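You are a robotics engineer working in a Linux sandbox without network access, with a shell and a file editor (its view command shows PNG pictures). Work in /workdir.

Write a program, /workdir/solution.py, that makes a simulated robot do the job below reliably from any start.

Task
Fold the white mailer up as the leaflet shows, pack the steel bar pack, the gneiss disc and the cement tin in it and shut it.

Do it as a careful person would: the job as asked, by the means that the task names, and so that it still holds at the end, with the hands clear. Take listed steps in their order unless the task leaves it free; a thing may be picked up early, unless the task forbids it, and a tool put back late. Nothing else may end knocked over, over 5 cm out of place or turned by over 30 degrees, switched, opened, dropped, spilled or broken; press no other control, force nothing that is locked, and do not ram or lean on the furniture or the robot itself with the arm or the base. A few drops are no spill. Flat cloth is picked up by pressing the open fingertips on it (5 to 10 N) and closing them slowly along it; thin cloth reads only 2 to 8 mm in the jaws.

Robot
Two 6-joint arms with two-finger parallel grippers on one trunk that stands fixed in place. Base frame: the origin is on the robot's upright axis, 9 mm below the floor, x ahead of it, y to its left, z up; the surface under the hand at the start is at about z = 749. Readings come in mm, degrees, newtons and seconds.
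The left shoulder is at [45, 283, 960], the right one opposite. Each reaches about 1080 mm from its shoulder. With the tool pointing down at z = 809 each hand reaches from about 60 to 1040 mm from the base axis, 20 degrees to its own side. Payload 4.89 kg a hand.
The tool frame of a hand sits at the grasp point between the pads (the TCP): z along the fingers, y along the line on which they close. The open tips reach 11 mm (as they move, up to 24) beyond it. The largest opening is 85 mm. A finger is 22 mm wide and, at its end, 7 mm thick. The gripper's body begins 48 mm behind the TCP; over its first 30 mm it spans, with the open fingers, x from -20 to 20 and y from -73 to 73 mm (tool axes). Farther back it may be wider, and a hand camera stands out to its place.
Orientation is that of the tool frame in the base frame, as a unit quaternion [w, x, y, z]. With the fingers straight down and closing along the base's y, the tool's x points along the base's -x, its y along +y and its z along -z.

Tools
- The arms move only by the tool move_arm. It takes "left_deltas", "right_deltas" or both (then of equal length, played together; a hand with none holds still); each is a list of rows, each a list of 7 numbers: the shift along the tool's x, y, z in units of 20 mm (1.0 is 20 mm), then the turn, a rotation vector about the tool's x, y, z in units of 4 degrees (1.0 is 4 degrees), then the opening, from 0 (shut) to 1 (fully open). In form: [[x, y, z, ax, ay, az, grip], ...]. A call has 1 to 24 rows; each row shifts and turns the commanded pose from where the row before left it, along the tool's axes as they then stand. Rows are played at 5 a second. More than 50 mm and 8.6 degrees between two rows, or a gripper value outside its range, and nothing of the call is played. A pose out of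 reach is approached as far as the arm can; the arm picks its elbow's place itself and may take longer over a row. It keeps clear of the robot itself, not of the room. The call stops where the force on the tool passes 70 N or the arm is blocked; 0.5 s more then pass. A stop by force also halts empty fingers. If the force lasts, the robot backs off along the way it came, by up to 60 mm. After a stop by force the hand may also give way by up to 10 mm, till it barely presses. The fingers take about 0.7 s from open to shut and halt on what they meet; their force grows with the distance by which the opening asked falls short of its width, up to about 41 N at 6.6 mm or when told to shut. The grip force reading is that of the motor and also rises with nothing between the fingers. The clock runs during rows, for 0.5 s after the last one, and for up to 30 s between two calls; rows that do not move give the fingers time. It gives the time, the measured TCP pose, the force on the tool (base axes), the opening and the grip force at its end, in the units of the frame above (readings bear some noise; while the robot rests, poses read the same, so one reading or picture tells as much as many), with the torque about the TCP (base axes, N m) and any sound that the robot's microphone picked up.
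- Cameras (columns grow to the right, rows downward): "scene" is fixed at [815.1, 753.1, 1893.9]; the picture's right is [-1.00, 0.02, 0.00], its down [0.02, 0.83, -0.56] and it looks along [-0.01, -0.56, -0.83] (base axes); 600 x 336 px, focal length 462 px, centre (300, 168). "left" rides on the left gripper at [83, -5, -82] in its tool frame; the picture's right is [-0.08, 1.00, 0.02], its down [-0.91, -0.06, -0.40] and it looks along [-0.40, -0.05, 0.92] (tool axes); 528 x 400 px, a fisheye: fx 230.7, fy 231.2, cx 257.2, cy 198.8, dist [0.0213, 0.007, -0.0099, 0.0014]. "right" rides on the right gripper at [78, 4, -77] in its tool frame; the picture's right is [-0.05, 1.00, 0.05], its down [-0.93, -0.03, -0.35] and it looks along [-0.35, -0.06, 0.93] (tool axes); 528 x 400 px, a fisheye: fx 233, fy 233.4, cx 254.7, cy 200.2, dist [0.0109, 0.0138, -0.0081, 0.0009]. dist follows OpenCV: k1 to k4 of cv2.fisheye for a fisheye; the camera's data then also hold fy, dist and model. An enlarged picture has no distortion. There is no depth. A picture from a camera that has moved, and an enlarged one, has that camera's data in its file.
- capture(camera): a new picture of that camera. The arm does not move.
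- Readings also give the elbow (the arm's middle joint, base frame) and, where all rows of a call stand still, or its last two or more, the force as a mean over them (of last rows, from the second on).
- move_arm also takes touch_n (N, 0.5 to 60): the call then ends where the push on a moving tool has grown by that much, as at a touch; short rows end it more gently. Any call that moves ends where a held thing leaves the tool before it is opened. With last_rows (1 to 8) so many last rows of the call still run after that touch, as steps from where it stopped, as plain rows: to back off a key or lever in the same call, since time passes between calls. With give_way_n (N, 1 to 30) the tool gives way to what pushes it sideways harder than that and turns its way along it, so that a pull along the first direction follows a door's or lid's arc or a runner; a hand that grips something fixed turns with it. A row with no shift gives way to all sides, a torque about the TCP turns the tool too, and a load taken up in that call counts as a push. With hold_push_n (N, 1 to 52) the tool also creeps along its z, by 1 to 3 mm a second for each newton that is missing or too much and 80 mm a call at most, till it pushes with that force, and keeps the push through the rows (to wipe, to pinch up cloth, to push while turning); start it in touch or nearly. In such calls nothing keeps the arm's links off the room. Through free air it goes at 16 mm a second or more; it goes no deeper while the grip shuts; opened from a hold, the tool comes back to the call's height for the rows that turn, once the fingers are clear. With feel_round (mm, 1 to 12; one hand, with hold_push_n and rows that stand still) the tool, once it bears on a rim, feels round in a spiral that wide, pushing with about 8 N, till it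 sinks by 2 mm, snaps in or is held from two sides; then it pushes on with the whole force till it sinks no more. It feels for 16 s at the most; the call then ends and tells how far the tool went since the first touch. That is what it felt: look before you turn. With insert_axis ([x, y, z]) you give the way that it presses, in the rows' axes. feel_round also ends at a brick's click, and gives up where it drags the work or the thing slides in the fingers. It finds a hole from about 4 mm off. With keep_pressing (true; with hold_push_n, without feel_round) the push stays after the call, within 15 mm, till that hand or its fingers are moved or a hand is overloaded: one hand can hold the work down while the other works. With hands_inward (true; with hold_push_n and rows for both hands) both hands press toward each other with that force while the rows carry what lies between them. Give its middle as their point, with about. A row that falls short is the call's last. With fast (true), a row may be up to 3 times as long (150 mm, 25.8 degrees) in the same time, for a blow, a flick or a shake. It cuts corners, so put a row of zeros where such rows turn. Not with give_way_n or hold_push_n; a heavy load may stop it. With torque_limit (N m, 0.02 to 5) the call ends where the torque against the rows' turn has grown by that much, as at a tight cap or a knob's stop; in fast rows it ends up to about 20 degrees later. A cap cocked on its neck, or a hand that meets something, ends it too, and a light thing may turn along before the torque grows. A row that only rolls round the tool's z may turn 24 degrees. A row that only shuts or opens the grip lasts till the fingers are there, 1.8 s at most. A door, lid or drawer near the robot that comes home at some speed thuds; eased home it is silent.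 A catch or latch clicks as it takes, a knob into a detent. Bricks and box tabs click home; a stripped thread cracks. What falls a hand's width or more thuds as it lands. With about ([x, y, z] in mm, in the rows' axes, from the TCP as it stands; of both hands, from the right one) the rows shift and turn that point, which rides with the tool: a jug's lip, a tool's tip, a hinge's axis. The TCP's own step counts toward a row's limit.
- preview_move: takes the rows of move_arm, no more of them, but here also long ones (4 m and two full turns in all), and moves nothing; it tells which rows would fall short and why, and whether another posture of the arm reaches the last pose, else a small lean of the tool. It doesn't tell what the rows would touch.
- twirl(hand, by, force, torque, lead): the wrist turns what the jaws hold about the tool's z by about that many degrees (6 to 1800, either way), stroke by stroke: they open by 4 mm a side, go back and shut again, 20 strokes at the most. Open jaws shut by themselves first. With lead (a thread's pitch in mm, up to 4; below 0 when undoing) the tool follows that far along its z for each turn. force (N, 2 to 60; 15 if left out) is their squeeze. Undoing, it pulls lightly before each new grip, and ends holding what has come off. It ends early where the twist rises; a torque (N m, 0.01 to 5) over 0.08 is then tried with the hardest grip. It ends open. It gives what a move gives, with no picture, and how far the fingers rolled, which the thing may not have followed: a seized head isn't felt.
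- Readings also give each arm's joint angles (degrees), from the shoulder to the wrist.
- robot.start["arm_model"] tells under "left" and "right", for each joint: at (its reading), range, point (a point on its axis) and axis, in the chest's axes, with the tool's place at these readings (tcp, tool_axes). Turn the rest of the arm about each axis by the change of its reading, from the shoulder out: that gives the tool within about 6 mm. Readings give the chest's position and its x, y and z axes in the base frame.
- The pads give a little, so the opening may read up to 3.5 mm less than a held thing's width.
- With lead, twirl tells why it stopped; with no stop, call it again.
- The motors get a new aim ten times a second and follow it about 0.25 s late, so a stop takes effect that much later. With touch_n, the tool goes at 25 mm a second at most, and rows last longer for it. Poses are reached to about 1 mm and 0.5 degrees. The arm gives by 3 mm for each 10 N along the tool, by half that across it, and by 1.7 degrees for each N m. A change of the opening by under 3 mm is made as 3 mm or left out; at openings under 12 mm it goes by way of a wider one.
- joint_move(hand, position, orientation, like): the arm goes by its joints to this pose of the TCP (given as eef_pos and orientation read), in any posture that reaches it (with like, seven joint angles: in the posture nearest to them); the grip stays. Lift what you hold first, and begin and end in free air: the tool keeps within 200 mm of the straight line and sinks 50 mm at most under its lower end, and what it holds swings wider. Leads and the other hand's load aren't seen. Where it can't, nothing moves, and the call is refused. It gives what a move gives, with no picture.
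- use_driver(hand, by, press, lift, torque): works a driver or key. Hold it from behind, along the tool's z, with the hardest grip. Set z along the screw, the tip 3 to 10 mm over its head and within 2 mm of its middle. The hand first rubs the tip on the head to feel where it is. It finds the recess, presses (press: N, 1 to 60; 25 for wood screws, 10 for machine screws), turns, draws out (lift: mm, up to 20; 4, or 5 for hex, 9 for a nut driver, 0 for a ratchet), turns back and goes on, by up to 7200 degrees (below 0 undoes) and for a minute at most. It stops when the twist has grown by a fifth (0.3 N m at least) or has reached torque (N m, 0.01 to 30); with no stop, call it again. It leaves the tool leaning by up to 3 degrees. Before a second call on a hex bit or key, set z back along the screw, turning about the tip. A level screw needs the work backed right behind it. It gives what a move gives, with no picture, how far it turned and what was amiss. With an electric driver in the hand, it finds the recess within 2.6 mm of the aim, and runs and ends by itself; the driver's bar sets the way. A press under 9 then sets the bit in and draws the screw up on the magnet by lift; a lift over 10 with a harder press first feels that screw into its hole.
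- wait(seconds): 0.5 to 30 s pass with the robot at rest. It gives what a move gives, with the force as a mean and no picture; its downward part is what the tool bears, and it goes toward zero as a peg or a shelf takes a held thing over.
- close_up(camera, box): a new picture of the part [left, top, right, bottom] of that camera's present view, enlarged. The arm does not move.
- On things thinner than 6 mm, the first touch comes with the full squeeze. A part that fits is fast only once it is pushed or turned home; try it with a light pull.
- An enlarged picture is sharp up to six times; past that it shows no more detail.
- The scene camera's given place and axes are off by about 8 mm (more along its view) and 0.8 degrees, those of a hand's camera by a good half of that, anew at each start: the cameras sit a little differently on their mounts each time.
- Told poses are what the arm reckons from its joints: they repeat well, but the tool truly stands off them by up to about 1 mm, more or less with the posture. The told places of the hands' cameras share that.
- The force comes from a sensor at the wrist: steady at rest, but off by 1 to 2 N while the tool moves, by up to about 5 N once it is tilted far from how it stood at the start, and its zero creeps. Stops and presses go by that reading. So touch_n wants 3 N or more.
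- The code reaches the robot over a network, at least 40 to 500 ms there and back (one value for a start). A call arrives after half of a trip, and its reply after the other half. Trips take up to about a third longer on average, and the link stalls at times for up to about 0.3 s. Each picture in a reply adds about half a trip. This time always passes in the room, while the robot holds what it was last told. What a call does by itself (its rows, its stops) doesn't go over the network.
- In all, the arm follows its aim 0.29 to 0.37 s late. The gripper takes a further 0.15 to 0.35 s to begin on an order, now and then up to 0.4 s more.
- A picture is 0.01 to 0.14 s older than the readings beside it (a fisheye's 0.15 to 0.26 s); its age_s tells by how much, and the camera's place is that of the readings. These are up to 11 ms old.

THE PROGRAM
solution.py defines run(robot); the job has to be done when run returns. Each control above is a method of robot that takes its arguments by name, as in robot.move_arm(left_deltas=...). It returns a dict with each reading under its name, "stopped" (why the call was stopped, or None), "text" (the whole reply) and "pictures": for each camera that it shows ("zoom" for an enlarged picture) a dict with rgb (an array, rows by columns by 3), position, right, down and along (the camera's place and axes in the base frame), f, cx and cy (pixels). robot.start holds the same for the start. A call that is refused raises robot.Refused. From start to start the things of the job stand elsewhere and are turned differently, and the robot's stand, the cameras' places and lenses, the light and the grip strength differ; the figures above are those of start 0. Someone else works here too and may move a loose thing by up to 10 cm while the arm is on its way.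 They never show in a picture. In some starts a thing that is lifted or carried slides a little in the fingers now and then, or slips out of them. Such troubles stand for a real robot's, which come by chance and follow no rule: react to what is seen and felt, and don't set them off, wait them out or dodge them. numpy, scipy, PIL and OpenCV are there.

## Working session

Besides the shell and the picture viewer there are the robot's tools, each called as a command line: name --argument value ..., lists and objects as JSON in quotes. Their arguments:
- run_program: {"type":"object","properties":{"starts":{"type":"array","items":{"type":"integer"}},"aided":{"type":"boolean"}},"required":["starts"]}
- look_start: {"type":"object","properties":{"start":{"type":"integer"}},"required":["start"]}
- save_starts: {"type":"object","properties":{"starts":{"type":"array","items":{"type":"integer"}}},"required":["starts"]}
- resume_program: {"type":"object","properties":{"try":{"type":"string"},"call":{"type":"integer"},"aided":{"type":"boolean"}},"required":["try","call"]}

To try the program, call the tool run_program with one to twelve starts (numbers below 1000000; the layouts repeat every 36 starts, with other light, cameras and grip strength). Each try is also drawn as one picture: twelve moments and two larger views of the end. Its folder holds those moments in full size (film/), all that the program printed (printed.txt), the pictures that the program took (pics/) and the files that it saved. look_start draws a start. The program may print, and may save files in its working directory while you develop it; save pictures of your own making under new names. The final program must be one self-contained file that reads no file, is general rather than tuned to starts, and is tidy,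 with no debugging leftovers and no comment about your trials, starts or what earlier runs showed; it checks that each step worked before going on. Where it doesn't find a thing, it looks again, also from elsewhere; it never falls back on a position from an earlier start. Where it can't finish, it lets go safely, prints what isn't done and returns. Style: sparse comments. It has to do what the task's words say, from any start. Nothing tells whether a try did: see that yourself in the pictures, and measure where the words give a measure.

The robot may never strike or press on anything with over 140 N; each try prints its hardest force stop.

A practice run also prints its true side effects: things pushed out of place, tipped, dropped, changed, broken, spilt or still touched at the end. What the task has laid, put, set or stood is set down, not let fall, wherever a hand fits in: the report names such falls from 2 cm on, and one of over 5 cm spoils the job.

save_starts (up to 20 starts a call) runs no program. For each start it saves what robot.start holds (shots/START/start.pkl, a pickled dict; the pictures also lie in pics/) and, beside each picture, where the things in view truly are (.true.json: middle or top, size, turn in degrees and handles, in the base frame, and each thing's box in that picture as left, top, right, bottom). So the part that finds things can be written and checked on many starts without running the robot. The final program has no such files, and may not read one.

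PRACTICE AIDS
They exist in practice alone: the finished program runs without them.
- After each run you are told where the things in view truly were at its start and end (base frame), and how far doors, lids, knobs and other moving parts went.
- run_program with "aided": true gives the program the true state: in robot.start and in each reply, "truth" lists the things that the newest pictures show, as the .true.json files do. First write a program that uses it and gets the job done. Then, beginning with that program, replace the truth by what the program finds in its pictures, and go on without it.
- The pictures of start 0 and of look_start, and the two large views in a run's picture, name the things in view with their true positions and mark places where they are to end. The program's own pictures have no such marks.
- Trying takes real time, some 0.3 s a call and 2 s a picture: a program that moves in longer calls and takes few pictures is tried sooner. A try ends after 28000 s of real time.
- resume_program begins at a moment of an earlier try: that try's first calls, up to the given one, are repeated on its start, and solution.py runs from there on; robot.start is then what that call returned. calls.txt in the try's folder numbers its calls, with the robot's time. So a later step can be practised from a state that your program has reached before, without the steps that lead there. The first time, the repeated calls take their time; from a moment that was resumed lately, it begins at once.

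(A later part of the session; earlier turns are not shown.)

```bash
cd /workdir && cat src/10_geom.py src/20_arms.py src/30_eyes.py
```

```text
"""Folds the white mailer as its leaflet shows, packs three things in it and shuts it.

Lengths are in mm, angles in degrees. The box frame lies on the table under the middle of
the mailer's floor: x to its right, y toward the lid, z up. A side is +1 (right) or -1 (left).
"""
import contextlib
import itertools
import re
from functools import partial

import cv2
import numpy as np
from scipy import ndimage
from scipy.optimize import least_squares
from scipy.spatial.transform import Rotation

X, Y, Z = np.eye(3)
HAND = {1: "right", -1: "left"}


class Failed(Exception):
    """A step did not work."""


def vec(*values):
    return np.array(values, float)


def unit(v):
    v = np.asarray(v, float)
    return v / np.linalg.norm(v, axis=-1, keepdims=True)


def sin(degrees):
    return np.sin(np.radians(degrees))


def cos(degrees):
    return np.cos(np.radians(degrees))


def bearing(v):
    return np.degrees(np.arctan2(v[..., 1], v[..., 0]))


def wrap(degrees):
    return (degrees + 180) % 360 - 180


def turn(axis, degrees):
    return Rotation.from_rotvec(np.asarray(axis) * np.radians(degrees)).as_matrix()


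def frame(origin, axes=np.eye(3)):
    T = np.eye(4)
    T[:3, :3], T[:3, 3] = axes, origin
    return T


def flat_frame(x, y, z, yaw):
    return frame((x, y, z), turn(Z, yaw))


def apply(T, points):
    return np.asarray(points, float) @ T[:3, :3].T + T[:3, 3]


# ---------------------------------------------------------------- the mailer's die cut

CARD = 3.0
HALF_DEPTH = 61.5
EAR_X, SIDE_X, TOP_X, INNER_X, END_X = 100.0, 103.3, 166.2, 173.1, 233.0
LID_Y, FLAP_Y, END_Y, WING_X = 124.5, 244.0, 301.0, 91.7
HEIGHT = 64.5
BLANK_MIDDLE = vec(0, 60, 0)


def die_cut():
    """Each panel's parent, a point of its crease, the crease's axis and its flat outline."""
    def both(half):
        return half + [(-x, y) for x, y in half[::-1]]

    d = HALF_DEPTH
    panels = {
        "floor": (None, (0, 0), X, both([(SIDE_X, -d), (SIDE_X, d)])),
        "front": ("floor", (0, -d), -X, both([(0.1, -113.7), (5.3, -115.1), (9.1, -119), (10.5, -124.2),
                                              (EAR_X, -124.2), (EAR_X, -d)])),
        "back": ("floor", (0, d), X, both([(EAR_X, d), (EAR_X, LID_Y)])),
        "lid": ("back", (0, LID_Y), X, both([(WING_X, LID_Y), (WING_X, FLAP_Y)])),
        "flap": ("lid", (0, FLAP_Y), X, both([(86.5, FLAP_Y), (86.5, 279), (83.6, 290), (75.5, 298), (64.5, END_Y)])),
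    }
    ear = [(EAR_X, 64.6), (152.3, 64.6), (156.3, 68.5), (156.3, 106), (131.6, 120), (EAR_X, 122.2)]
    wing = [(WING_X, 128), (100, 129), (120, 143), (133, 159), (144.8, 179), (144.8, 220), (WING_X, 238.5)]
    for s in HAND:
        for name, parent, x, outline in (
                ("front ear", "front", EAR_X, [(x, -y) for x, y in ear[::-1]]),
                ("back ear", "back", EAR_X, ear),
                ("wing", "lid", WING_X, wing),
                ("outer", "floor", SIDE_X, [(SIDE_X, -63), (TOP_X, -63), (TOP_X, 63), (SIDE_X, 63)]),
                ("top", ("outer", s), TOP_X, [(TOP_X, -59), (INNER_X, -58.7), (INNER_X, 58.7), (TOP_X, 59)]),
                ("inner", ("top", s), INNER_X, [(INNER_X, -58.7), (END_X, -55.5), (END_X, 55.5), (INNER_X, 58.7)])):
            panels[name, s] = (parent, (s * x, 0), -s * Y, [(s * u, v) for u, v in outline[::s]])
    return panels


PANELS = die_cut()


def panel_frames(angles):
    """What takes each flat panel to its place in the box frame, at these crease angles."""
    frames = {None: np.eye(4)}
    for name, (parent, crease, axis, _) in PANELS.items():
        R, pivot = turn(axis, angles.get(name, 0.0)), vec(*crease, CARD / 2)
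        frames[name] = frames[parent] @ frame(pivot - R @ pivot, R)
    return frames


def outside(name, angles, u, v):
    """Where the point (u, v) of a flat panel's underside is at these crease angles."""
    return apply(panel_frames(angles)[name], (u, v, 0))


# ---------------------------------------------------------------- the arms

FULL_OPENING = 85.0
PAD = 7.0
SINKING_SPEED = 55
PLATE_X = 175.0
SHOULDER = vec(60, 420, 960)


def tip_length(opening):
    """How far the fingertips reach beyond the TCP."""
    return np.sqrt(57.5 ** 2 - (opening / 2 - 5.5) ** 2) - 33.2


def hand_axes(lean=(0, 0), camera=-90):
    """Tool axes with the wrist leaning by so many degrees toward +x and +y, the camera at that bearing."""
    down = np.array([[1, 0, 0], [0, -1, 0], [0, 0, -1.0]])
    return turn(vec(-lean[1], lean[0], 0), 1) @ turn(Z, camera) @ down


def hand_pose(tip, lean=(0, 0), camera=-90, opening=0.0, corner=(0, 0)):
    """The TCP's pose that puts the fingertips' middle, or a point that far from it in tool x and y, at tip."""
    R = hand_axes(lean, camera)
    return frame(vec(*tip) - R @ vec(*corner, tip_length(opening)), R)


def mirrored(side, pose):
    """A pose of the right hand in the box frame, or its mirror image for the left hand."""
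    return np.diag([side, 1, 1, 1]) @ pose @ np.diag([1, side, 1, 1])


def lean_and_roll(T):
    """A hand's lean, and how far its camera is turned from facing the robot."""
    up = -T[:3, 2]
    lean = np.degrees(np.arccos(np.clip(up[2], -1, 1))) * up[:2] / (np.hypot(*up[:2]) + 1e-9)
    return vec(*lean, wrap(bearing(turn(vec(-lean[1], lean[0], 0), -1) @ T[:3, 0]) - 180))


def wrist_posture(side, T):
    """Mirrored to a left arm and seen from its shoulder: the wrist's centre, the way its link points and the arm's heading."""
    z = T[..., :3, 2] * (1, -side, 1)
    wrist = T[..., :3, 3] * (1, -side, 1) - 242.1 * z - SHOULDER
    span = np.maximum(np.hypot(wrist[..., 0], wrist[..., 1]), 134.0)
    heading = bearing(wrist) + np.degrees(np.arcsin(133.9 / span))
    out = np.stack([cos(heading), sin(heading), 0 * heading], -1)
    return wrist, unit(np.cross(z, np.cross(Z, out))), out


def wrist_balls(side, T):
    """The centres and radii of balls that enclose the wrist and the forearm's end."""
    wrist, link, out = wrist_posture(side, T)
    across = np.cross(Z, out)
    end = wrist - 100 * link + 127 * across
    centres = ([wrist - way * link for way in (0, 60, 120)] + [end + way * across for way in (-65, 0, 40)]
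               + [end + way * (0.3 * Z - out) for way in (70, 140, 210)])
    return (np.stack(centres, -2) + SHOULDER) * (1, -side, 1), vec(45, 45, 45, 50, 60, 45, 48, 48, 48)


def joint_room(side, T):
    """About how many degrees the arm keeps from its joint limits, singular postures, mounting plate and other shoulder."""
    wrist, link, out = wrist_posture(side, T)
    z, x = T[..., :3, 2] * (1, -side, 1), T[..., :3, 0] * (1, -side, 1)
    across, end = np.cross(Z, out), wrist - 100 * link
    r, h = (end * out).sum(-1), end[..., 2]
    elbow = np.degrees(np.arccos(np.clip((r * r + h * h - 425 ** 2 - 392.3 ** 2) / (2 * 425 * 392.3), -1, 1)))
    shoulder = np.degrees(np.arctan2(r, h) - np.arctan2(392.3 * sin(elbow), 425 + 392.3 * cos(elbow)))
    pitch = shoulder + elbow + np.degrees(np.arctan2(link[..., 2], (link * out).sum(-1)))
    swing = np.degrees(np.arccos(np.abs((z * across).sum(-1))))
    roll = np.degrees(np.arccos(np.clip(-(x * link).sum(-1), -1, 1)))
    plate = np.linalg.norm(np.maximum((end - 20 * link)[..., ::2] - (115, -163), 0), axis=-1) - 45
    other = np.linalg.norm(wrist[..., :2] + (0, 840), axis=-1) - 283 - 0.45 * np.minimum(wrist[..., 2], 100)
    return np.minimum.reduce([elbow - 15, 160 - elbow, 112 - shoulder, 273 - pitch, swing - 10, 175 - roll, plate / 2, other / 3])


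def leanings(side, tip, camera=180):
    """Poses with the shut fingers at a point, leaning more and more toward the shoulder."""
    toward = unit(vec(60, -420 * side) - tip[:2])
    return (hand_pose(tip, lean * toward, camera) for lean in range(0, 37, 3))


def first_in_reach(side, poses):
    return next((pose for pose in poses if joint_room(side, pose) > 8), None)


def within_reach(side, pose):
    """The pose, with the wrist leaning further toward the shoulder if the arm needs that."""
    axis = unit(np.cross(Z, SHOULDER * (1, -side, 1) - pose[:3, 3]))
    poses = np.array([frame(pose[:3, 3], turn(axis, lean) @ pose[:3, :3]) for lean in range(0, 26, 5)])
    return poses[np.minimum(joint_room(side, poses), 8).argmax()]


class Arms:
    """Turns paths of poses in the base frame into move_arm calls."""

    def __init__(self, robot):
        self.robot, self.reading = robot, robot.start
        self.aim = {s: self.pose(s) for s in HAND}
        self.opening = {s: min(self.width(s), FULL_OPENING) for s in HAND}
        self.heard, self.carrier, self.pressing = "", None, None
        self.low = 850.0

    def pose(self, side):
        w, x, y, z = self.reading[HAND[side] + "_orientation"]
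        return frame(self.reading[HAND[side] + "_eef_pos"], Rotation.from_quat([x, y, z, w]).as_matrix())

    def width(self, side):
        return self.reading[HAND[side] + "_grip_width"]

    def force(self, side):
        return vec(*self.reading[HAND[side] + "_wrist_force"])

    def tip(self, side):
        return apply(self.pose(side), (0, 0, tip_length(self.width(side))))

    def shifted(self, side, shift):
        return frame(shift) @ self.aim[side]

    def note(self, reading):
        self.reading = reading
        self.heard += " ".join(line for line in reading["text"].splitlines() if "sound" in line or "heard" in line)

    def wait(self, seconds):
        self.note(self.robot.wait(seconds=seconds))

    def rows(self, paths, speed):
        """Evenly timed poses along the paths, one list for each hand."""
        count = max(map(len, paths.values()))
        keys = {}
        for s, path in paths.items():
            poses = [self.aim[s], *path] + [path[-1]] * (count - len(path))
            keys[s] = np.array([[*T[:3, 3], *lean_and_roll(T)] for T in poses])
        costs = []
        for key in keys.values():
            step = np.diff(key, axis=0)
            costs += [np.linalg.norm(step[:, :3], axis=1) * 5 / speed, (np.linalg.norm(step[:, 3:5], axis=1) + abs(step[:, 5])) / 8,
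                      -step[:, 2] * (key[1:, 2] < self.low) * 5 / SINKING_SPEED]
        clock = np.r_[0, np.cumsum(np.max(costs, axis=0) + 1e-6)]
        ticks = np.linspace(0, clock[-1], int(np.ceil(clock[-1])) + 1)[1:]
        spaced = {s: np.array([np.interp(ticks, clock, column) for column in k.T]).T for s, k in keys.items()}
        return {s: [frame(k[:3], hand_axes(k[3:5], k[5] + 180)) for k in rows] for s, rows in spaced.items()}

    def move(self, paths, speed=200, opening=None, rest=0, **options):
        """Follows a path with each hand given. Returns whether a touch ended the move."""
        poses = {s: path + path[-1:] * rest for s, path in self.rows(paths, speed).items()}
        if opening is not None:
            self.opening.update({s: opening for s in paths})
        done = 0
        while done < len(next(iter(poses.values()))):
            deltas = {s: [self.row_to(s, T) for T in path[done:done + 24]] for s, path in poses.items()}
            stopped = self.send(deltas, options)
            if not stopped:
                done += 24
            elif "as was asked" in stopped:
                return True
            elif "left the tool" not in stopped:
                raise Failed("a move was " + stopped)
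            elif self.carrier:
                raise Failed("a thing slipped from the fingers")
            else:
                done += int(re.search(r"\d+|$", stopped).group() or 1)
        return False

    def send(self, deltas, options):
        """Plays rows and tells why they ended early. Where the robot has reset its aims, so does this."""
        try:
            self.note(self.robot.move_arm(**{HAND[s] + "_deltas": rows for s, rows in deltas.items()}, **options))
            stopped, short = self.reading["stopped"], "out of reach" in self.reading["text"]
        except self.robot.Refused as refusal:
            stopped, short = f"refused: {refusal}", False
        missed = max(np.linalg.norm((self.aim[s] - self.pose(s))[:3, 3]) for s in deltas)
        if stopped or short or "hold_push_n" in options:
            self.aim.update({s: self.pose(s) for s in (HAND if stopped else deltas)})
        return stopped or ("out of reach" if short and missed > 9 else None)

    def come_to_rest(self):
        """In free air: lets the hands settle, and corrects any drift of the aims from the robot's own."""
        self.wait(0.5)
        for s in HAND:
            if np.linalg.norm((self.aim[s] - self.pose(s))[:3, 3]) > 1.8:
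                self.aim[s] = frame(self.pose(s)[:3, 3], self.aim[s][:3, :3])

    def row_to(self, side, T):
        step, self.aim[side] = np.linalg.inv(self.aim[side]) @ T, T
        spin = Rotation.from_matrix(step[:3, :3]).as_rotvec(degrees=True)
        return np.r_[step[:3, 3] / 20, spin / 4, self.opening[side] / FULL_OPENING].tolist()

    def grip(self, side, opening):
        self.move({side: [self.aim[side]]}, opening=opening)
        return self.width(side)

    def press(self, side, newtons):
        """Presses straight down, and goes on doing so until this hand is moved again."""
        down = self.aim[side][:3, :3].T @ -Z
        self.pressing = side
        for _ in range(3):
            self.move({side: [self.aim[side]]}, rest=4, hold_push_n=newtons, keep_pressing=True, insert_axis=down.tolist())
            if self.force(side)[2] > 0.7 * newtons:
                return
        raise Failed("a hand could not hold the mailer down")

    def let_up(self, side):
        """Ends a press, which has left the commanded pose deeper than the hand."""
        self.pressing = None
        self.move({side: [self.shifted(side, 28 * Z)]})
        self.aim[side] = self.pose(side)


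# ---------------------------------------------------------------- seeing

def brightness(rgb):
    return np.log(rgb.mean(-1) + 8)


def tint(rgb, red, green, blue):
    return np.log(rgb + 8) @ np.float32([red, green, blue])


def greenness(rgb):
    return tint(rgb, -0.7, 1, -0.3)


def blurred(image, sigma):
    """A Gaussian blur that passes over unseen (NaN) cells."""
    seen = np.isfinite(image)
    total, weight = (cv2.GaussianBlur(np.float32(a), (0, 0), sigma) for a in (np.where(seen, image, 0), seen))
    return np.where(seen, total / np.maximum(weight, 1e-6), np.nan)


def grid(T, xs, ys, step):
    """Points in the xy plane of a frame: rows go along y, columns along x."""
    x, y = np.meshgrid(np.arange(*xs, step), np.arange(*ys, step))
    return apply(T, np.stack([x, y, 0 * x], -1))


def finger_shapes(opening):
    """Points that enclose each finger's pad and links, in the tool frame."""
    half, tip = opening / 2, tip_length(opening)
    pad = [(11, half, tip), (11, half + 10, tip), (11, half, tip - 45), (11, half + 13, tip - 45)]
    links = [(18, half, tip - 40), (18, half + 28, tip - 48), (20, 62, -63), (20, 0, -48), (35, 50, -80), (35, 0, -80)]
    return [np.concatenate([np.multiply(part, (x, y, 1)) for x in (-1, 0, 1)]) for part in (pad, links) for y in (-1, 1)]


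class View:
    """A hand camera's picture. Its mount holds how far the camera truly sits off its told place."""

    def __init__(self, picture, side, mount, hand, opening):
        self.lens, self.side, self.mount = picture, side, mount
        self.told = frame(picture["position"], np.column_stack([picture[k] for k in ("right", "down", "along")]))
        self.rgb = np.float32(picture["rgb"])
        hidden = np.ones(self.rgb.shape[:2], np.uint8)
        cv2.circle(hidden, (round(picture["cx"]), round(picture["cy"])), round(1.08 * picture["f"]), 0, -1)
        for part in finger_shapes(opening):
            hull = cv2.convexHull(np.int32(self.pixels(apply(hand, part))))
            cv2.fillConvexPoly(hidden, hull, 1)
            cv2.polylines(hidden, [hull], True, 1, 16)
        self.rgb[hidden > 0] = np.nan

    def pose(self, mount=None):
        mount = self.mount if mount is None else mount
        return self.told @ frame(mount[:3], turn(mount[3:], 1))

    def pixels(self, points, mount=None):
        lens = self.lens
        x, y, z = np.moveaxis(apply(np.linalg.inv(self.pose(mount)), points), -1, 0)
        r = np.hypot(x, y) + 1e-9
        angle = np.minimum(np.arctan2(r, z), 1.5)
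        scale = angle * np.polyval([*lens["dist"][::-1], 1], angle ** 2) / r
        return np.stack([lens["cx"] + lens["f"] * x * scale, lens["cy"] + lens["fy"] * y * scale], -1)

    def cast(self, points, height):
        """Where the lines of sight through the points are at that height."""
        eye = self.pose()[:3, 3]
        return eye + (points - eye) * (height - eye[2]) / (points[..., 2:] - eye[2])

    def colours(self, points):
        """The colours at a two-dimensional array of points; NaN where they are not seen."""
        at = np.float32(self.pixels(points))
        return cv2.remap(self.rgb, at[..., 0], at[..., 1], cv2.INTER_LINEAR, borderValue=(np.nan,) * 3)


def blank_outline(spacing=7.0):
    """Points on the flat blank's outline, each with the outward normal there."""
    outlines = [np.float32(panel[3]) for panel in PANELS.values()]

    def clear(point):
        return all(cv2.pointPolygonTest(outline, tuple(map(float, point)), True) < -5 for outline in outlines)
    samples = []
    for outline in outlines:
        for a, b in zip(outline, np.roll(outline, -1, 0)):
            count = int(round(np.linalg.norm(b - a) / spacing))
            normal = unit([b[1] - a[1], a[0] - b[0]])
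            samples += [(*p, CARD, *normal, 0) for p in a + np.outer((np.arange(count) + 0.5) / max(count, 1), b - a)
                        if clear(p + 6 * normal) and not (abs(p[0]) > END_X - 0.1 and 16 < abs(p[1]) < 48)]
    return np.reshape(samples, (-1, 2, 3))


OUTLINE = blank_outline()


def search_outline(views, around, reach, yaws, step=5.0):
    """The frame within reach of another, turned by one of the yaws, where the blank's outline fits best."""
    half = int(np.ceil(np.abs(OUTLINE[:, 0, :2]).max() * 1.1 / step))
    size = (int(reach / step) + half) * step
    cells = grid(around, (-size, size + 1), (-size, size + 1), step)
    field = 0
    for view in views:
        slope = np.stack(np.gradient(blurred(brightness(view.colours(cells)), 1.2))[::-1], -1)
        field = field - np.nan_to_num(slope / (np.linalg.norm(slope, axis=-1, keepdims=True) + 0.02))
    fits = []
    for yaw in yaws:
        points, normals = np.moveaxis(OUTLINE @ turn(Z, yaw).T, 1, 0)
        template = np.zeros((2 * half + 1, 2 * half + 1, 2), np.float32)
        column, row = np.clip(np.round(points[:, :2] / step).astype(int) + half, 0, 2 * half).T
        np.add.at(template, (row, column), normals[:, :2])
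        _, score, _, at = cv2.minMaxLoc(cv2.matchTemplate(np.float32(field), template, cv2.TM_CCORR))
        fits.append((score, *((vec(*at) + half) * step - size), 0, yaw))
    return around @ flat_frame(*max(fits)[1:])


class Sighting:
    """Where a view shows the edges that an outline, laid in a frame, leads one to expect."""

    def __init__(self, view, T, outline, reach, feature=brightness, least=0.08):
        points, normals = apply(T, outline[:, 0]), outline[:, 1] @ T[:3, :3].T
        at = view.pixels(points)
        along = unit(view.pixels(points + np.cross(Z, normals)) - at + 1e-9)
        across = along[:, ::-1] * (1, -1)
        scale = ((view.pixels(points + normals) - at) * across).sum(-1)
        across *= np.sign(scale)[:, None]
        offsets = np.arange(-24, 24.1, 0.25)
        lines = np.float32(at[:, None] + offsets[:, None] * across[:, None])
        rgb = cv2.remap(view.rgb, lines[..., 0], lines[..., 1], cv2.INTER_LINEAR, borderValue=(np.nan,) * 3)
        level = np.exp(feature(rgb))
        drop = np.nan_to_num(-ndimage.gaussian_filter1d(level, 4, order=1, truncate=3))
        drop[abs(offsets) > np.maximum(reach * abs(scale), 2)[:, None]] = 0
        rows, best = np.arange(len(at)), np.clip(drop.argmax(1), 1, len(offsets) - 2)
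        self.visible = np.isfinite(level[:, abs(offsets) < 5]).all(1)
        found = (15 * drop[rows, best] > least * level[rows, best]) & (drop[rows, best - 1] > 0) & (drop[rows, best + 1] > 0)
        found &= self.visible
        self.view, self.points, self.pixels, self.across = view, outline[found, 0], lines[rows, best][found], across[found]

    def misses(self, T, mount=None):
        return ((self.view.pixels(apply(T, self.points), mount) - self.pixels) * self.across).sum(-1)


def settle(views, T, outline, reaches=(12, 5, 3), **edge):
    """Slides and turns a frame till its outline lies on the edges seen. Also gives the share that agrees."""
    for reach in reaches:
        seen = [Sighting(view, T, outline, reach, **edge) for view in views]

        def misses(p):
            return np.concatenate([s.misses(T @ flat_frame(p[0], p[1], 0, p[2])) for s in seen] + [p / 20])
        fit = least_squares(misses, np.zeros(3), loss="cauchy", f_scale=0.3 + reach / 8)
        T = T @ flat_frame(*fit.x[:2], 0, fit.x[2])
    return T, (abs(fit.fun[:-3]) < 2).sum() / max(sum(s.visible.sum() for s in seen), len(outline) / 2)


def calibrate(views, T, height_spread):
    """Fits the flat blank's frame and both cameras' mounts to all the views of it."""
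    mounts = {view.side: view.mount for view in views}
    height = T[2, 3]
    for reach in (20, 10, 5, 3):
        seen = [Sighting(view, T, OUTLINE, reach) for view in views]

        def misses(p):
            trial = dict(zip(mounts, p[4:].reshape(-1, 6)))
            pixels = np.concatenate([s.misses(T @ flat_frame(*p[:4]), trial[s.view.side]) for s in seen])
            return np.r_[pixels / (1 + (pixels / (0.3 + reach / 8)) ** 2) ** 0.35, (T[2, 3] + p[2] - height) / height_spread,
                         (p[4:].reshape(-1, 6) / (4, 4, 4, 0.4, 0.4, 0.4)).ravel()]
        p = least_squares(misses, np.concatenate([np.zeros(4), *mounts.values()]), max_nfev=15).x
        T = T @ flat_frame(*p[:4])
        for mount, value in zip(mounts.values(), p[4:].reshape(-1, 6)):
            mount[:] = value
    return T
```

```bash
cd /workdir && cat src/40_job.py src/45_carry.py
```

```text
# ---------------------------------------------------------------- the job

OVERHANG_Y = -80.0
LOOKOUTS = [{-1: ((-600, 170), -90), 1: ((-200, 300), -90)},
            {-1: ((-760, 130), -20), 1: ((-360, 170), -10)},
            {-1: ((-520, 130), -160), 1: ((-280, 250), 50)}]


class Job:
    def __init__(self, robot):
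        self.robot, self.arms = robot, Arms(robot)
        self.mounts = {side: np.zeros(6) for side in HAND}
        self.box = self.table = self.station = self.shift = None
        self.things = {}
        self.angles = dict.fromkeys(PANELS, 0.0)

    @property
    def flat(self):
        return self.angles["back"] < 20

    def at(self, *args, **kwargs):
        return self.box @ hand_pose(*args, **kwargs)

    def local(self, point):
        return apply(np.linalg.inv(self.box), point)

    def away_from(self, place):
        off = np.linalg.inv(place) @ self.box
        return max(abs(off[0, 3]) / 3, abs(off[1, 3]), abs(bearing(off[:3, 0])) * 2)

    def go(self, side, *path, **options):
        return self.arms.move({side: list(path)}, **options)

    def nudged(self, side, *shift):
        return self.arms.shifted(side, self.box[:3, :3] @ vec(*shift))

    def aside(self, side):
        return self.at((side * 220, -70, 170), (side * 15, 0))

    def view(self, reading, side):
        return View(reading["pictures"][HAND[side]], side, self.mounts[side], self.arms.pose(side), self.arms.width(side))

    def look(self, *sides):
        self.arms.come_to_rest()
        return [self.view(self.robot.capture(camera=HAND[side]), side) for side in sides or HAND]

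    # ------------------------------------------------------------ looking round

    def lookout(self, side, number=0, shift=(0, 0)):
        spot, camera = LOOKOUTS[number][side]
        tip, home = apply(self.table.frame, (*np.add(spot, shift), 290)), vec(500, -side * 200, self.box[2, 3] + 290)
        camera += bearing(self.table.frame[:3, 0])
        return first_in_reach(side, (pose for point in np.linspace(tip, home, 8) for pose in leanings(side, point, camera)))

    def look_round(self, shift=(0, 0)):
        views = []
        for number in reversed(range(len(LOOKOUTS))):
            self.travel({side: self.lookout(side, number, shift) for side in HAND}, 0)
            views += self.look()
        return views

    def find_blank(self, views):
        for mount in self.mounts.values():
            mount[:] = 0
        self.box = calibrate(views, search_outline(views, flat_frame(680, 200, 742, 0), 450, range(0, 360, 4)), 8)
        return settle(views, self.box, OUTLINE)[1] > 0.5

    def survey(self):
        """Finds the blank, the table and the things, feels the table's height and calibrates the cameras."""
        views, farther = [self.view(self.robot.start, side) for side in HAND], [700, 600]
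        while not self.find_blank(views):
            if not farther:
                raise Failed("the flat mailer was not found")
            x = farther.pop()
            self.arms.move({side: [hand_pose((x, 100 - side * 200, 1050), (-15, 0), 180)] for side in HAND}, opening=0)
            views = self.look()
        self.table = Table(views, self.box)
        views += self.look_round()
        self.map_table(views, 8)
        self.box[2, 3] = self.feel_table()
        self.arms.low = self.box[2, 3] + 85
        self.map_table(views, 0.3)
        self.choose_places()

    def map_table(self, views, height_spread):
        self.box = calibrate(views, self.box, height_spread)
        self.table = Table(views, self.box)
        self.table.refine_edge(views, self.box)
        self.things = {}
        for name in TINTS:
            self.seek(name, views)

    def others(self, name):
        return [thing for thing in self.things.values() if thing.name != name]

    def seek(self, name, views):
        """Finds a thing anywhere on the table, from more places if these views do not show it."""
        for shift in ((-70, 60), (90, -50), None):
            thing = find_thing(name, views, self.table.cells[:135], self.others(name), self.box if self.flat else None)
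            if thing:
                self.things[name] = thing
                return thing
            if shift:
                views = self.look_round(shift)
        raise Failed(f"the {name} was not found")

    def feel_table(self):
        cells = grid(self.table.frame, (-300, -59), (60, 400), 20).reshape(-1, 3)
        room = np.minimum.reduce([off_blank(self.box, cells)] + [np.linalg.norm(cells - t.middle, axis=1) - 40 for t in self.things.values()])
        spot = cells[np.argmax(np.minimum(room, 90) - np.linalg.norm(self.table.local(cells) - (-200, 150, 0), axis=1) / 10)]
        self.go(1, first_in_reach(1, leanings(1, spot + 30 * Z)))
        if not self.go(1, self.arms.shifted(1, -55 * Z), speed=12, touch_n=5):
            raise Failed("the table was not felt where it was seen")
        height = self.arms.tip(1)[2]
        self.go(1, self.lookout(1))
        return height

    # ------------------------------------------------------------ making room and placing the blank

    def choose_places(self):
        """Picks near places for the two stages of the work where the arms have good room."""
        stations = np.arange(-800, -149, 5.0)
        room = blank_room(np.array([self.table.frame @ frame((u, -OVERHANG_Y, 0)) for u in stations]))
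        way = abs(stations - self.table.local(apply(self.box, BLANK_MIDDLE))[0])
        self.station = stations[np.argmax(np.minimum(ndimage.minimum_filter1d(room, 9), 15) - way / 500)]
        shifts = np.array([flat_frame(x, y + SIDE_X * sin(yaw), 0, yaw) for x in np.arange(-100, min(101, -170 - self.station), 10)
                           for y in range(0, 121, 10) for yaw in range(0, 36, 5)])
        way = np.linalg.norm(shifts[:, :3, 3], axis=1) + 100 * shifts[:, 1, 0]
        self.shift = shifts[np.argmax(np.minimum(tray_room(self.work_place() @ shifts), 15) - way / 50)]

    def work_place(self):
        """On the table's edge, which the front wall overhangs."""
        return self.table.frame @ frame((self.station, -OVERHANG_Y, 0))

    def tray_place(self):
        return self.work_place() @ self.shift

    def hand_for(self, room, preferred):
        return max(HAND, key=lambda side: min(room(side, self.work_place()), 12) + (side == preferred))

    def clearance(self, points):
        """How far the points are from where the mailer and the hands will pass."""
        x, y, _ = np.moveaxis(apply(np.linalg.inv(self.tray_place()), points), -1, 0)
        around_tray = np.maximum(abs(x) - 180, y - 240)
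        if not self.flat:
            return around_tray
        zones, goal = [around_tray, np.maximum(abs(x) - 300, y - 100)], self.work_place()
        x, y, _ = np.moveaxis(apply(np.linalg.inv(goal), points) * (self.hand_for(back_room, 1), 1, 1), -1, 0)
        zones += [np.maximum(abs(x) - 280, y - 170), np.maximum(abs(x - 60) - 240, y - np.where(x > 60, 390, 340))]
        return np.minimum.reduce(zones + [off_blank(blank, points) - min(2 * i, 25) for i, blank in enumerate(route_between(self.box, goal))])

    def free_spots(self, thing):
        """Where a thing may wait, the nearest places first."""
        cells, room = self.table.cells[::4, ::4].reshape(-1, 3), self.table.room[::4, ::4].ravel()
        u, v, _ = self.table.local(cells).T
        free = (room > 85) & (u < -55) & (u > 55 - self.table.length) & (v > 55) & (self.clearance(cells) > 50)
        for other in self.others(thing.name):
            free &= np.linalg.norm(cells - other.middle, axis=1) > 105
        return cells[free][np.argsort(np.linalg.norm(cells[free] - thing.middle, axis=1))]

    def make_room(self):
        for _ in range(8):
            in_the_way = [thing for thing in self.things.values() if self.clearance(thing.middle) < thing.width / 2 + 8]
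            if not in_the_way:
                return
            self.park(max(in_the_way, key=lambda thing: self.table.local(thing.middle)[1]).name)
        raise Failed("the things could not be moved out of the blank's way")

    def find_box(self, views):
        """Brings the flat blank's frame up to date. Returns how far it has moved."""
        before = self.box
        self.box, agreed = settle(views, before, OUTLINE)
        if agreed < 0.75:
            found = settle(views, search_outline(views, before, 150, range(-45, 46, 3), 4.0), OUTLINE)
            self.box, agreed = max((self.box, agreed), found, key=lambda fit: fit[1])
        log("   box agreed", round(agreed, 2))
        if agreed < 0.5:
            raise Failed("the mailer was lost from sight")
        return apart(self.box, before)

    def slide(self, holds, route):
        """Sets the shut fingers down in these holds and takes the blank along the route. Tells whether it followed."""
        arms, level = self.arms, dict.fromkeys(holds, 0)

        def seats(blanks, gap, height):
            return {s: [frame((height + level[s]) * Z) @ seat(s, blank, holds[s], gap) for blank in blanks] for s in holds}
        above = seats(route[:1], 7, 8)
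        arms.move({s: [path[0] @ frame(-110 * Z)] for s, path in above.items()}, opening=0)
        if self.find_box(self.look()) > 3:
            return None
        arms.move(above)
        arms.move(seats(route[:1], 7, -2), speed=15, rest=2)
        level = {s: arms.pose(s)[2, 3] - above[s][0][2, 3] + 8 for s in holds}
        self.trace("down")
        stuck = False
        if max(level.values()) < 2.2:
            level = {s: level[s] + np.clip((arms.force(s)[2] - 7) / 4, 0, 1.5) for s in holds}
            s = min(holds)
            paths, stuck = seats(route, *((7, -4) if holds[s][0] == "top" else (1, -2.5))), True
            with contextlib.suppress(Failed):
                stuck = arms.move(paths, speed=25, touch_n=25)
            self.box = route[np.argmin([np.linalg.norm((pose - arms.pose(s))[:3, 3]) for pose in paths[s]])]
            self.trace("slid")
            arms.move({s: [arms.shifted(s, 7 * Z)] for s in holds}, speed=25)
        arms.move({s: [arms.aim[s] @ frame(-130 * Z)] for s in holds})
        allowed = max(apart(route[0], self.box) / 2, 10)
        return bool(self.find_box(self.look()) < allowed and not stuck)

    def study_blank(self):
        """Looks at the blank and the table's edge from close by, and calibrates the cameras on it anew."""
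        views = []
        for x, y, lean, camera in ((150, 130, -16, 35), (170, 50, -6, -90)):
            poses = {s: [self.at((s * x, y, 170), (s * 3, lean), 90 - s * (90 - camera + (40 if s < 0 < camera else 0)))] for s in HAND}
            self.arms.move(poses, opening=0)
            views += self.look()
        self.find_box(views[2:])
        self.box = calibrate(views, self.box, 0.1)
        self.table.refine_edge(views, self.box)

    def place_blank(self):
        """Drags the blank by pressing on it or, if the pads slip on the card, pushes it by its nooks."""
        pairs, spare, followed = ON_TOP, IN_NOOKS, False
        for _ in range(25):
            if self.away_from(self.work_place()) < 15:
                for name in TINTS:
                    if not self.ready_for_packing(self.things[name], self.things[name].place):
                        self.park(name)
                self.study_blank()
                self.trace("studied")
                if self.away_from(self.work_place()) < 6:
                    return
            self.make_room()
            route = route_between(self.box, self.work_place())[:24 if followed else 5]
            holds, count = choose_holds(route, pairs, self.table)
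            log("   holds", holds, count, len(route))
            followed = self.slide(*((holds, route[:count]) if count > min(3, len(route) - 1) else choose_push(self.box, self.work_place(), pairs)))
            log("   followed", followed)
            if followed is False:
                pairs, spare = spare, pairs
        raise Failed("the blank could not be brought to the table's edge")

    # ------------------------------------------------------------ carrying things

    def grasp_merit(self, side, thing, place, camera, lean, later=False):
        """Above 0 where the arm reaches this grasp of the thing at that place and the fingers have room."""
        pose = place @ thing.grasp(camera, lean)
        room = joint_room(side, np.array([pose, pose @ frame(-100 * Z), frame(30 * Z) @ pose])).min()
        reach = thing.span(camera) / 2 + 16
        fingers = apply(pose, [(0, -reach, 15), (0, reach, 15)])
        gaps = [np.linalg.norm(fingers - other.middle, axis=1).min() - other.length / 2 - 12 for other in self.others(thing.name)]
        merit = min(room, 20, 300 - side * place[1, 3], *gaps)
        if later or not self.flat:
            box = self.tray_place() if self.flat else self.box
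            way = np.linspace(frame(30 * Z) @ pose, beside_tray(side, box, frame(30 * Z) @ pose), 7)
            merit = min(merit, off_tray(side, box, np.array([pose, pose @ frame(-100 * Z), *way])) - 7)
        elif merit > 0 and off_blank(self.box, fingers).min() < 14:
            merit /= 4
        return merit / (1 + abs(lean) / 30 + abs(lean_and_roll(pose)[2]) / 120 + (thing.span(camera) - thing.width) / 10)

    def side_of(self, point):
        return 1 if apply(np.linalg.inv(self.tray_place()), point)[0] > 0 else -1

    def grasps(self, thing, sides, leans):
        """The hand, the camera's bearing and the lean of each possible grasp, the best first."""
        cameras = range(0, 360, 15) if thing.name != PACK else range(0, 360, 90 if thing.length < 75 and len(leans) > 1 else 180)
        options = [(side == self.side_of(thing.middle), self.grasp_merit(side, thing, thing.place, camera, lean), side, camera, lean)
                   for side in sides for camera in cameras for lean in leans]
        return [option[2:] for option in sorted(options, reverse=True) if option[1] > 0]

    def parking_options(self, thing):
        spots = self.free_spots(thing)
        for leans in ((0, 15, -15), (24, -28), (-40, -40)):
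            for hand in (self.side_of(thing.middle), -self.side_of(thing.middle)):
                near = spots[np.linalg.norm(spots[:, :2] - (60, -420 * hand), axis=1) < 800 + 5 * abs(leans[1])][:50]
                for side, camera, lean in self.grasps(thing, [hand], leans)[:10]:
                    roll = lean_and_roll(thing.place @ thing.grasp(camera, lean))[2]
                    for spot, spin in itertools.product(near, (0, 25, -25, 50, -50, 75, -75)):
                        place = flat_frame(*spot, bearing(thing.place[:3, 0]) + spin)
                        if abs(roll + spin) < 175 and self.grasp_merit(side, thing, place, camera, lean) > 0:
                            yield side, camera, lean, place

    def ready_for_packing(self, thing, place):
        cameras = range(0, 360, 180 if thing.name == PACK else 45)
        return max(self.grasp_merit(self.side_of(place[:3, 3]), thing, place, camera, PACKING_LEAN, True) for camera in cameras) > 3

    def parking_plan(self, thing):
        """A hand, a grasp and a free place; if there is one, a place from which the thing can be taken for packing."""
        first = None
        for option in itertools.islice(self.parking_options(thing), 400):
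            if self.ready_for_packing(thing, option[-1]):
                return option
            first = first or option
        if first is None:
            raise Failed(f"there is no way to move the {thing.name} aside")
        return first

    def way_to(self, side, goal):
        """A path that keeps the hand and its camera clear of the upright lid."""
        ends = (self.arms.aim[side], goal)
        x, y, _ = self.local([pose[:3, 3] for pose in ends]).T
        if self.flat or y.max() < 0 or (y.min() > 170 and abs(x[1] - x[0]) < 60):
            return [goal]
        return [within_reach(side, beside_tray(side, self.box, pose)) for pose in ends] + [goal]

    def travel(self, goals, opening):
        self.arms.move({side: self.way_to(side, goal) for side, goal in goals.items()}, opening=opening, rest=1)

    def pick(self, name, side, camera, lean):
        """Looks at the thing from close by and lifts it. Gives False if it has moved or was missed."""
        arms, expected = self.arms, self.things[name]
        grasp = expected.place @ expected.grasp(camera, lean)
        self.travel({side: grasp @ frame(-100 * Z), -side: self.resting(-side)}, FULL_OPENING)
        cells = grid(frame(expected.middle), (-180, 181), (-180, 181), 3.0)
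        thing = find_thing(name, self.look(side), cells, self.others(name), self.box if self.flat else None)
        if thing is None:
            self.withdraw()
            self.seek(name, self.look())
            return False
        spin = wrap(2 * (bearing(thing.place[:3, 0]) - bearing(expected.place[:3, 0]))) / 2 * (name == PACK)
        thing.place = flat_frame(*thing.middle, bearing(expected.place[:3, 0]) + spin)
        self.things[name] = thing
        self.trace_thing(thing)
        if np.linalg.norm(thing.middle - expected.middle) > 15 or abs(spin) > 12:
            return False
        grasp, span = thing.place @ thing.grasp(camera, lean), thing.span(camera)
        if self.flat and off_blank(self.box, thing.middle) < span / 2 + 25:
            grasp = frame(1.5 * Z) @ grasp
        self.go(side, grasp @ frame(-28 * Z), opening=min(FULL_OPENING, span + 18), speed=120)
        if not self.go(side, grasp, touch_n=12) and abs(arms.grip(side, 0) - span) < 9:
            setattr(thing, "length" if camera % 180 == 90 and name == PACK else "width", arms.width(side) + 0.5)
            arms.carrier = side
            self.go(side, arms.shifted(side, 30 * Z), speed=100)
            return True
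        arms.grip(side, FULL_OPENING)
        self.go(side, grasp @ frame(-100 * Z))
        return False

    def set_down(self, side, pose, room):
        arms = self.arms
        self.go(side, frame(8 * Z) @ pose, speed=100)
        if arms.width(side) < 30:
            raise Failed("a thing slipped from the fingers")
        self.go(side, frame(-4 * Z) @ pose, speed=12, touch_n=8)
        self.trace("set down")
        arms.carrier = None
        arms.grip(side, min(FULL_OPENING, arms.width(side) + room))

    def recover(self, name):
        """Finds a thing again that has slipped from the fingers or had to be let go."""
        side = min(HAND, key=lambda s: self.arms.tip(s)[2])
        over_tray = not self.flat and abs(self.local(self.arms.tip(side))[:2]).max() < 135
        self.back_off()
        if over_tray:
            self.inspect()
            if self.look_in(self.things[name]):
                return
            self.withdraw()
        else:
            self.arms.grip(side, FULL_OPENING)
        self.seek(name, self.look())

    def resting(self, side):
        return hand_pose((420, -side * 580, self.box[2, 3] + 250), camera=180) if self.flat else self.aside(side)

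    def withdraw(self):
        self.travel({side: self.lookout(side) for side in HAND}, 0)

    def park(self, name):
        side, camera, lean, place = self.parking_plan(self.things[name])
        log("   park", name, side, camera, lean, self.table.local(place[:3, 3]))
        try:
            if self.pick(name, side, camera, lean):
                pose = place @ self.things[name].grasp(camera, lean)
                self.go(side, *self.way_to(side, frame(30 * Z) @ pose))
                self.set_down(side, pose, 18)
                self.things[name].place = place
                self.go(side, pose @ frame(-100 * Z))
        except Failed as error:
            log("!! failed:", error)
            self.recover(name)
```

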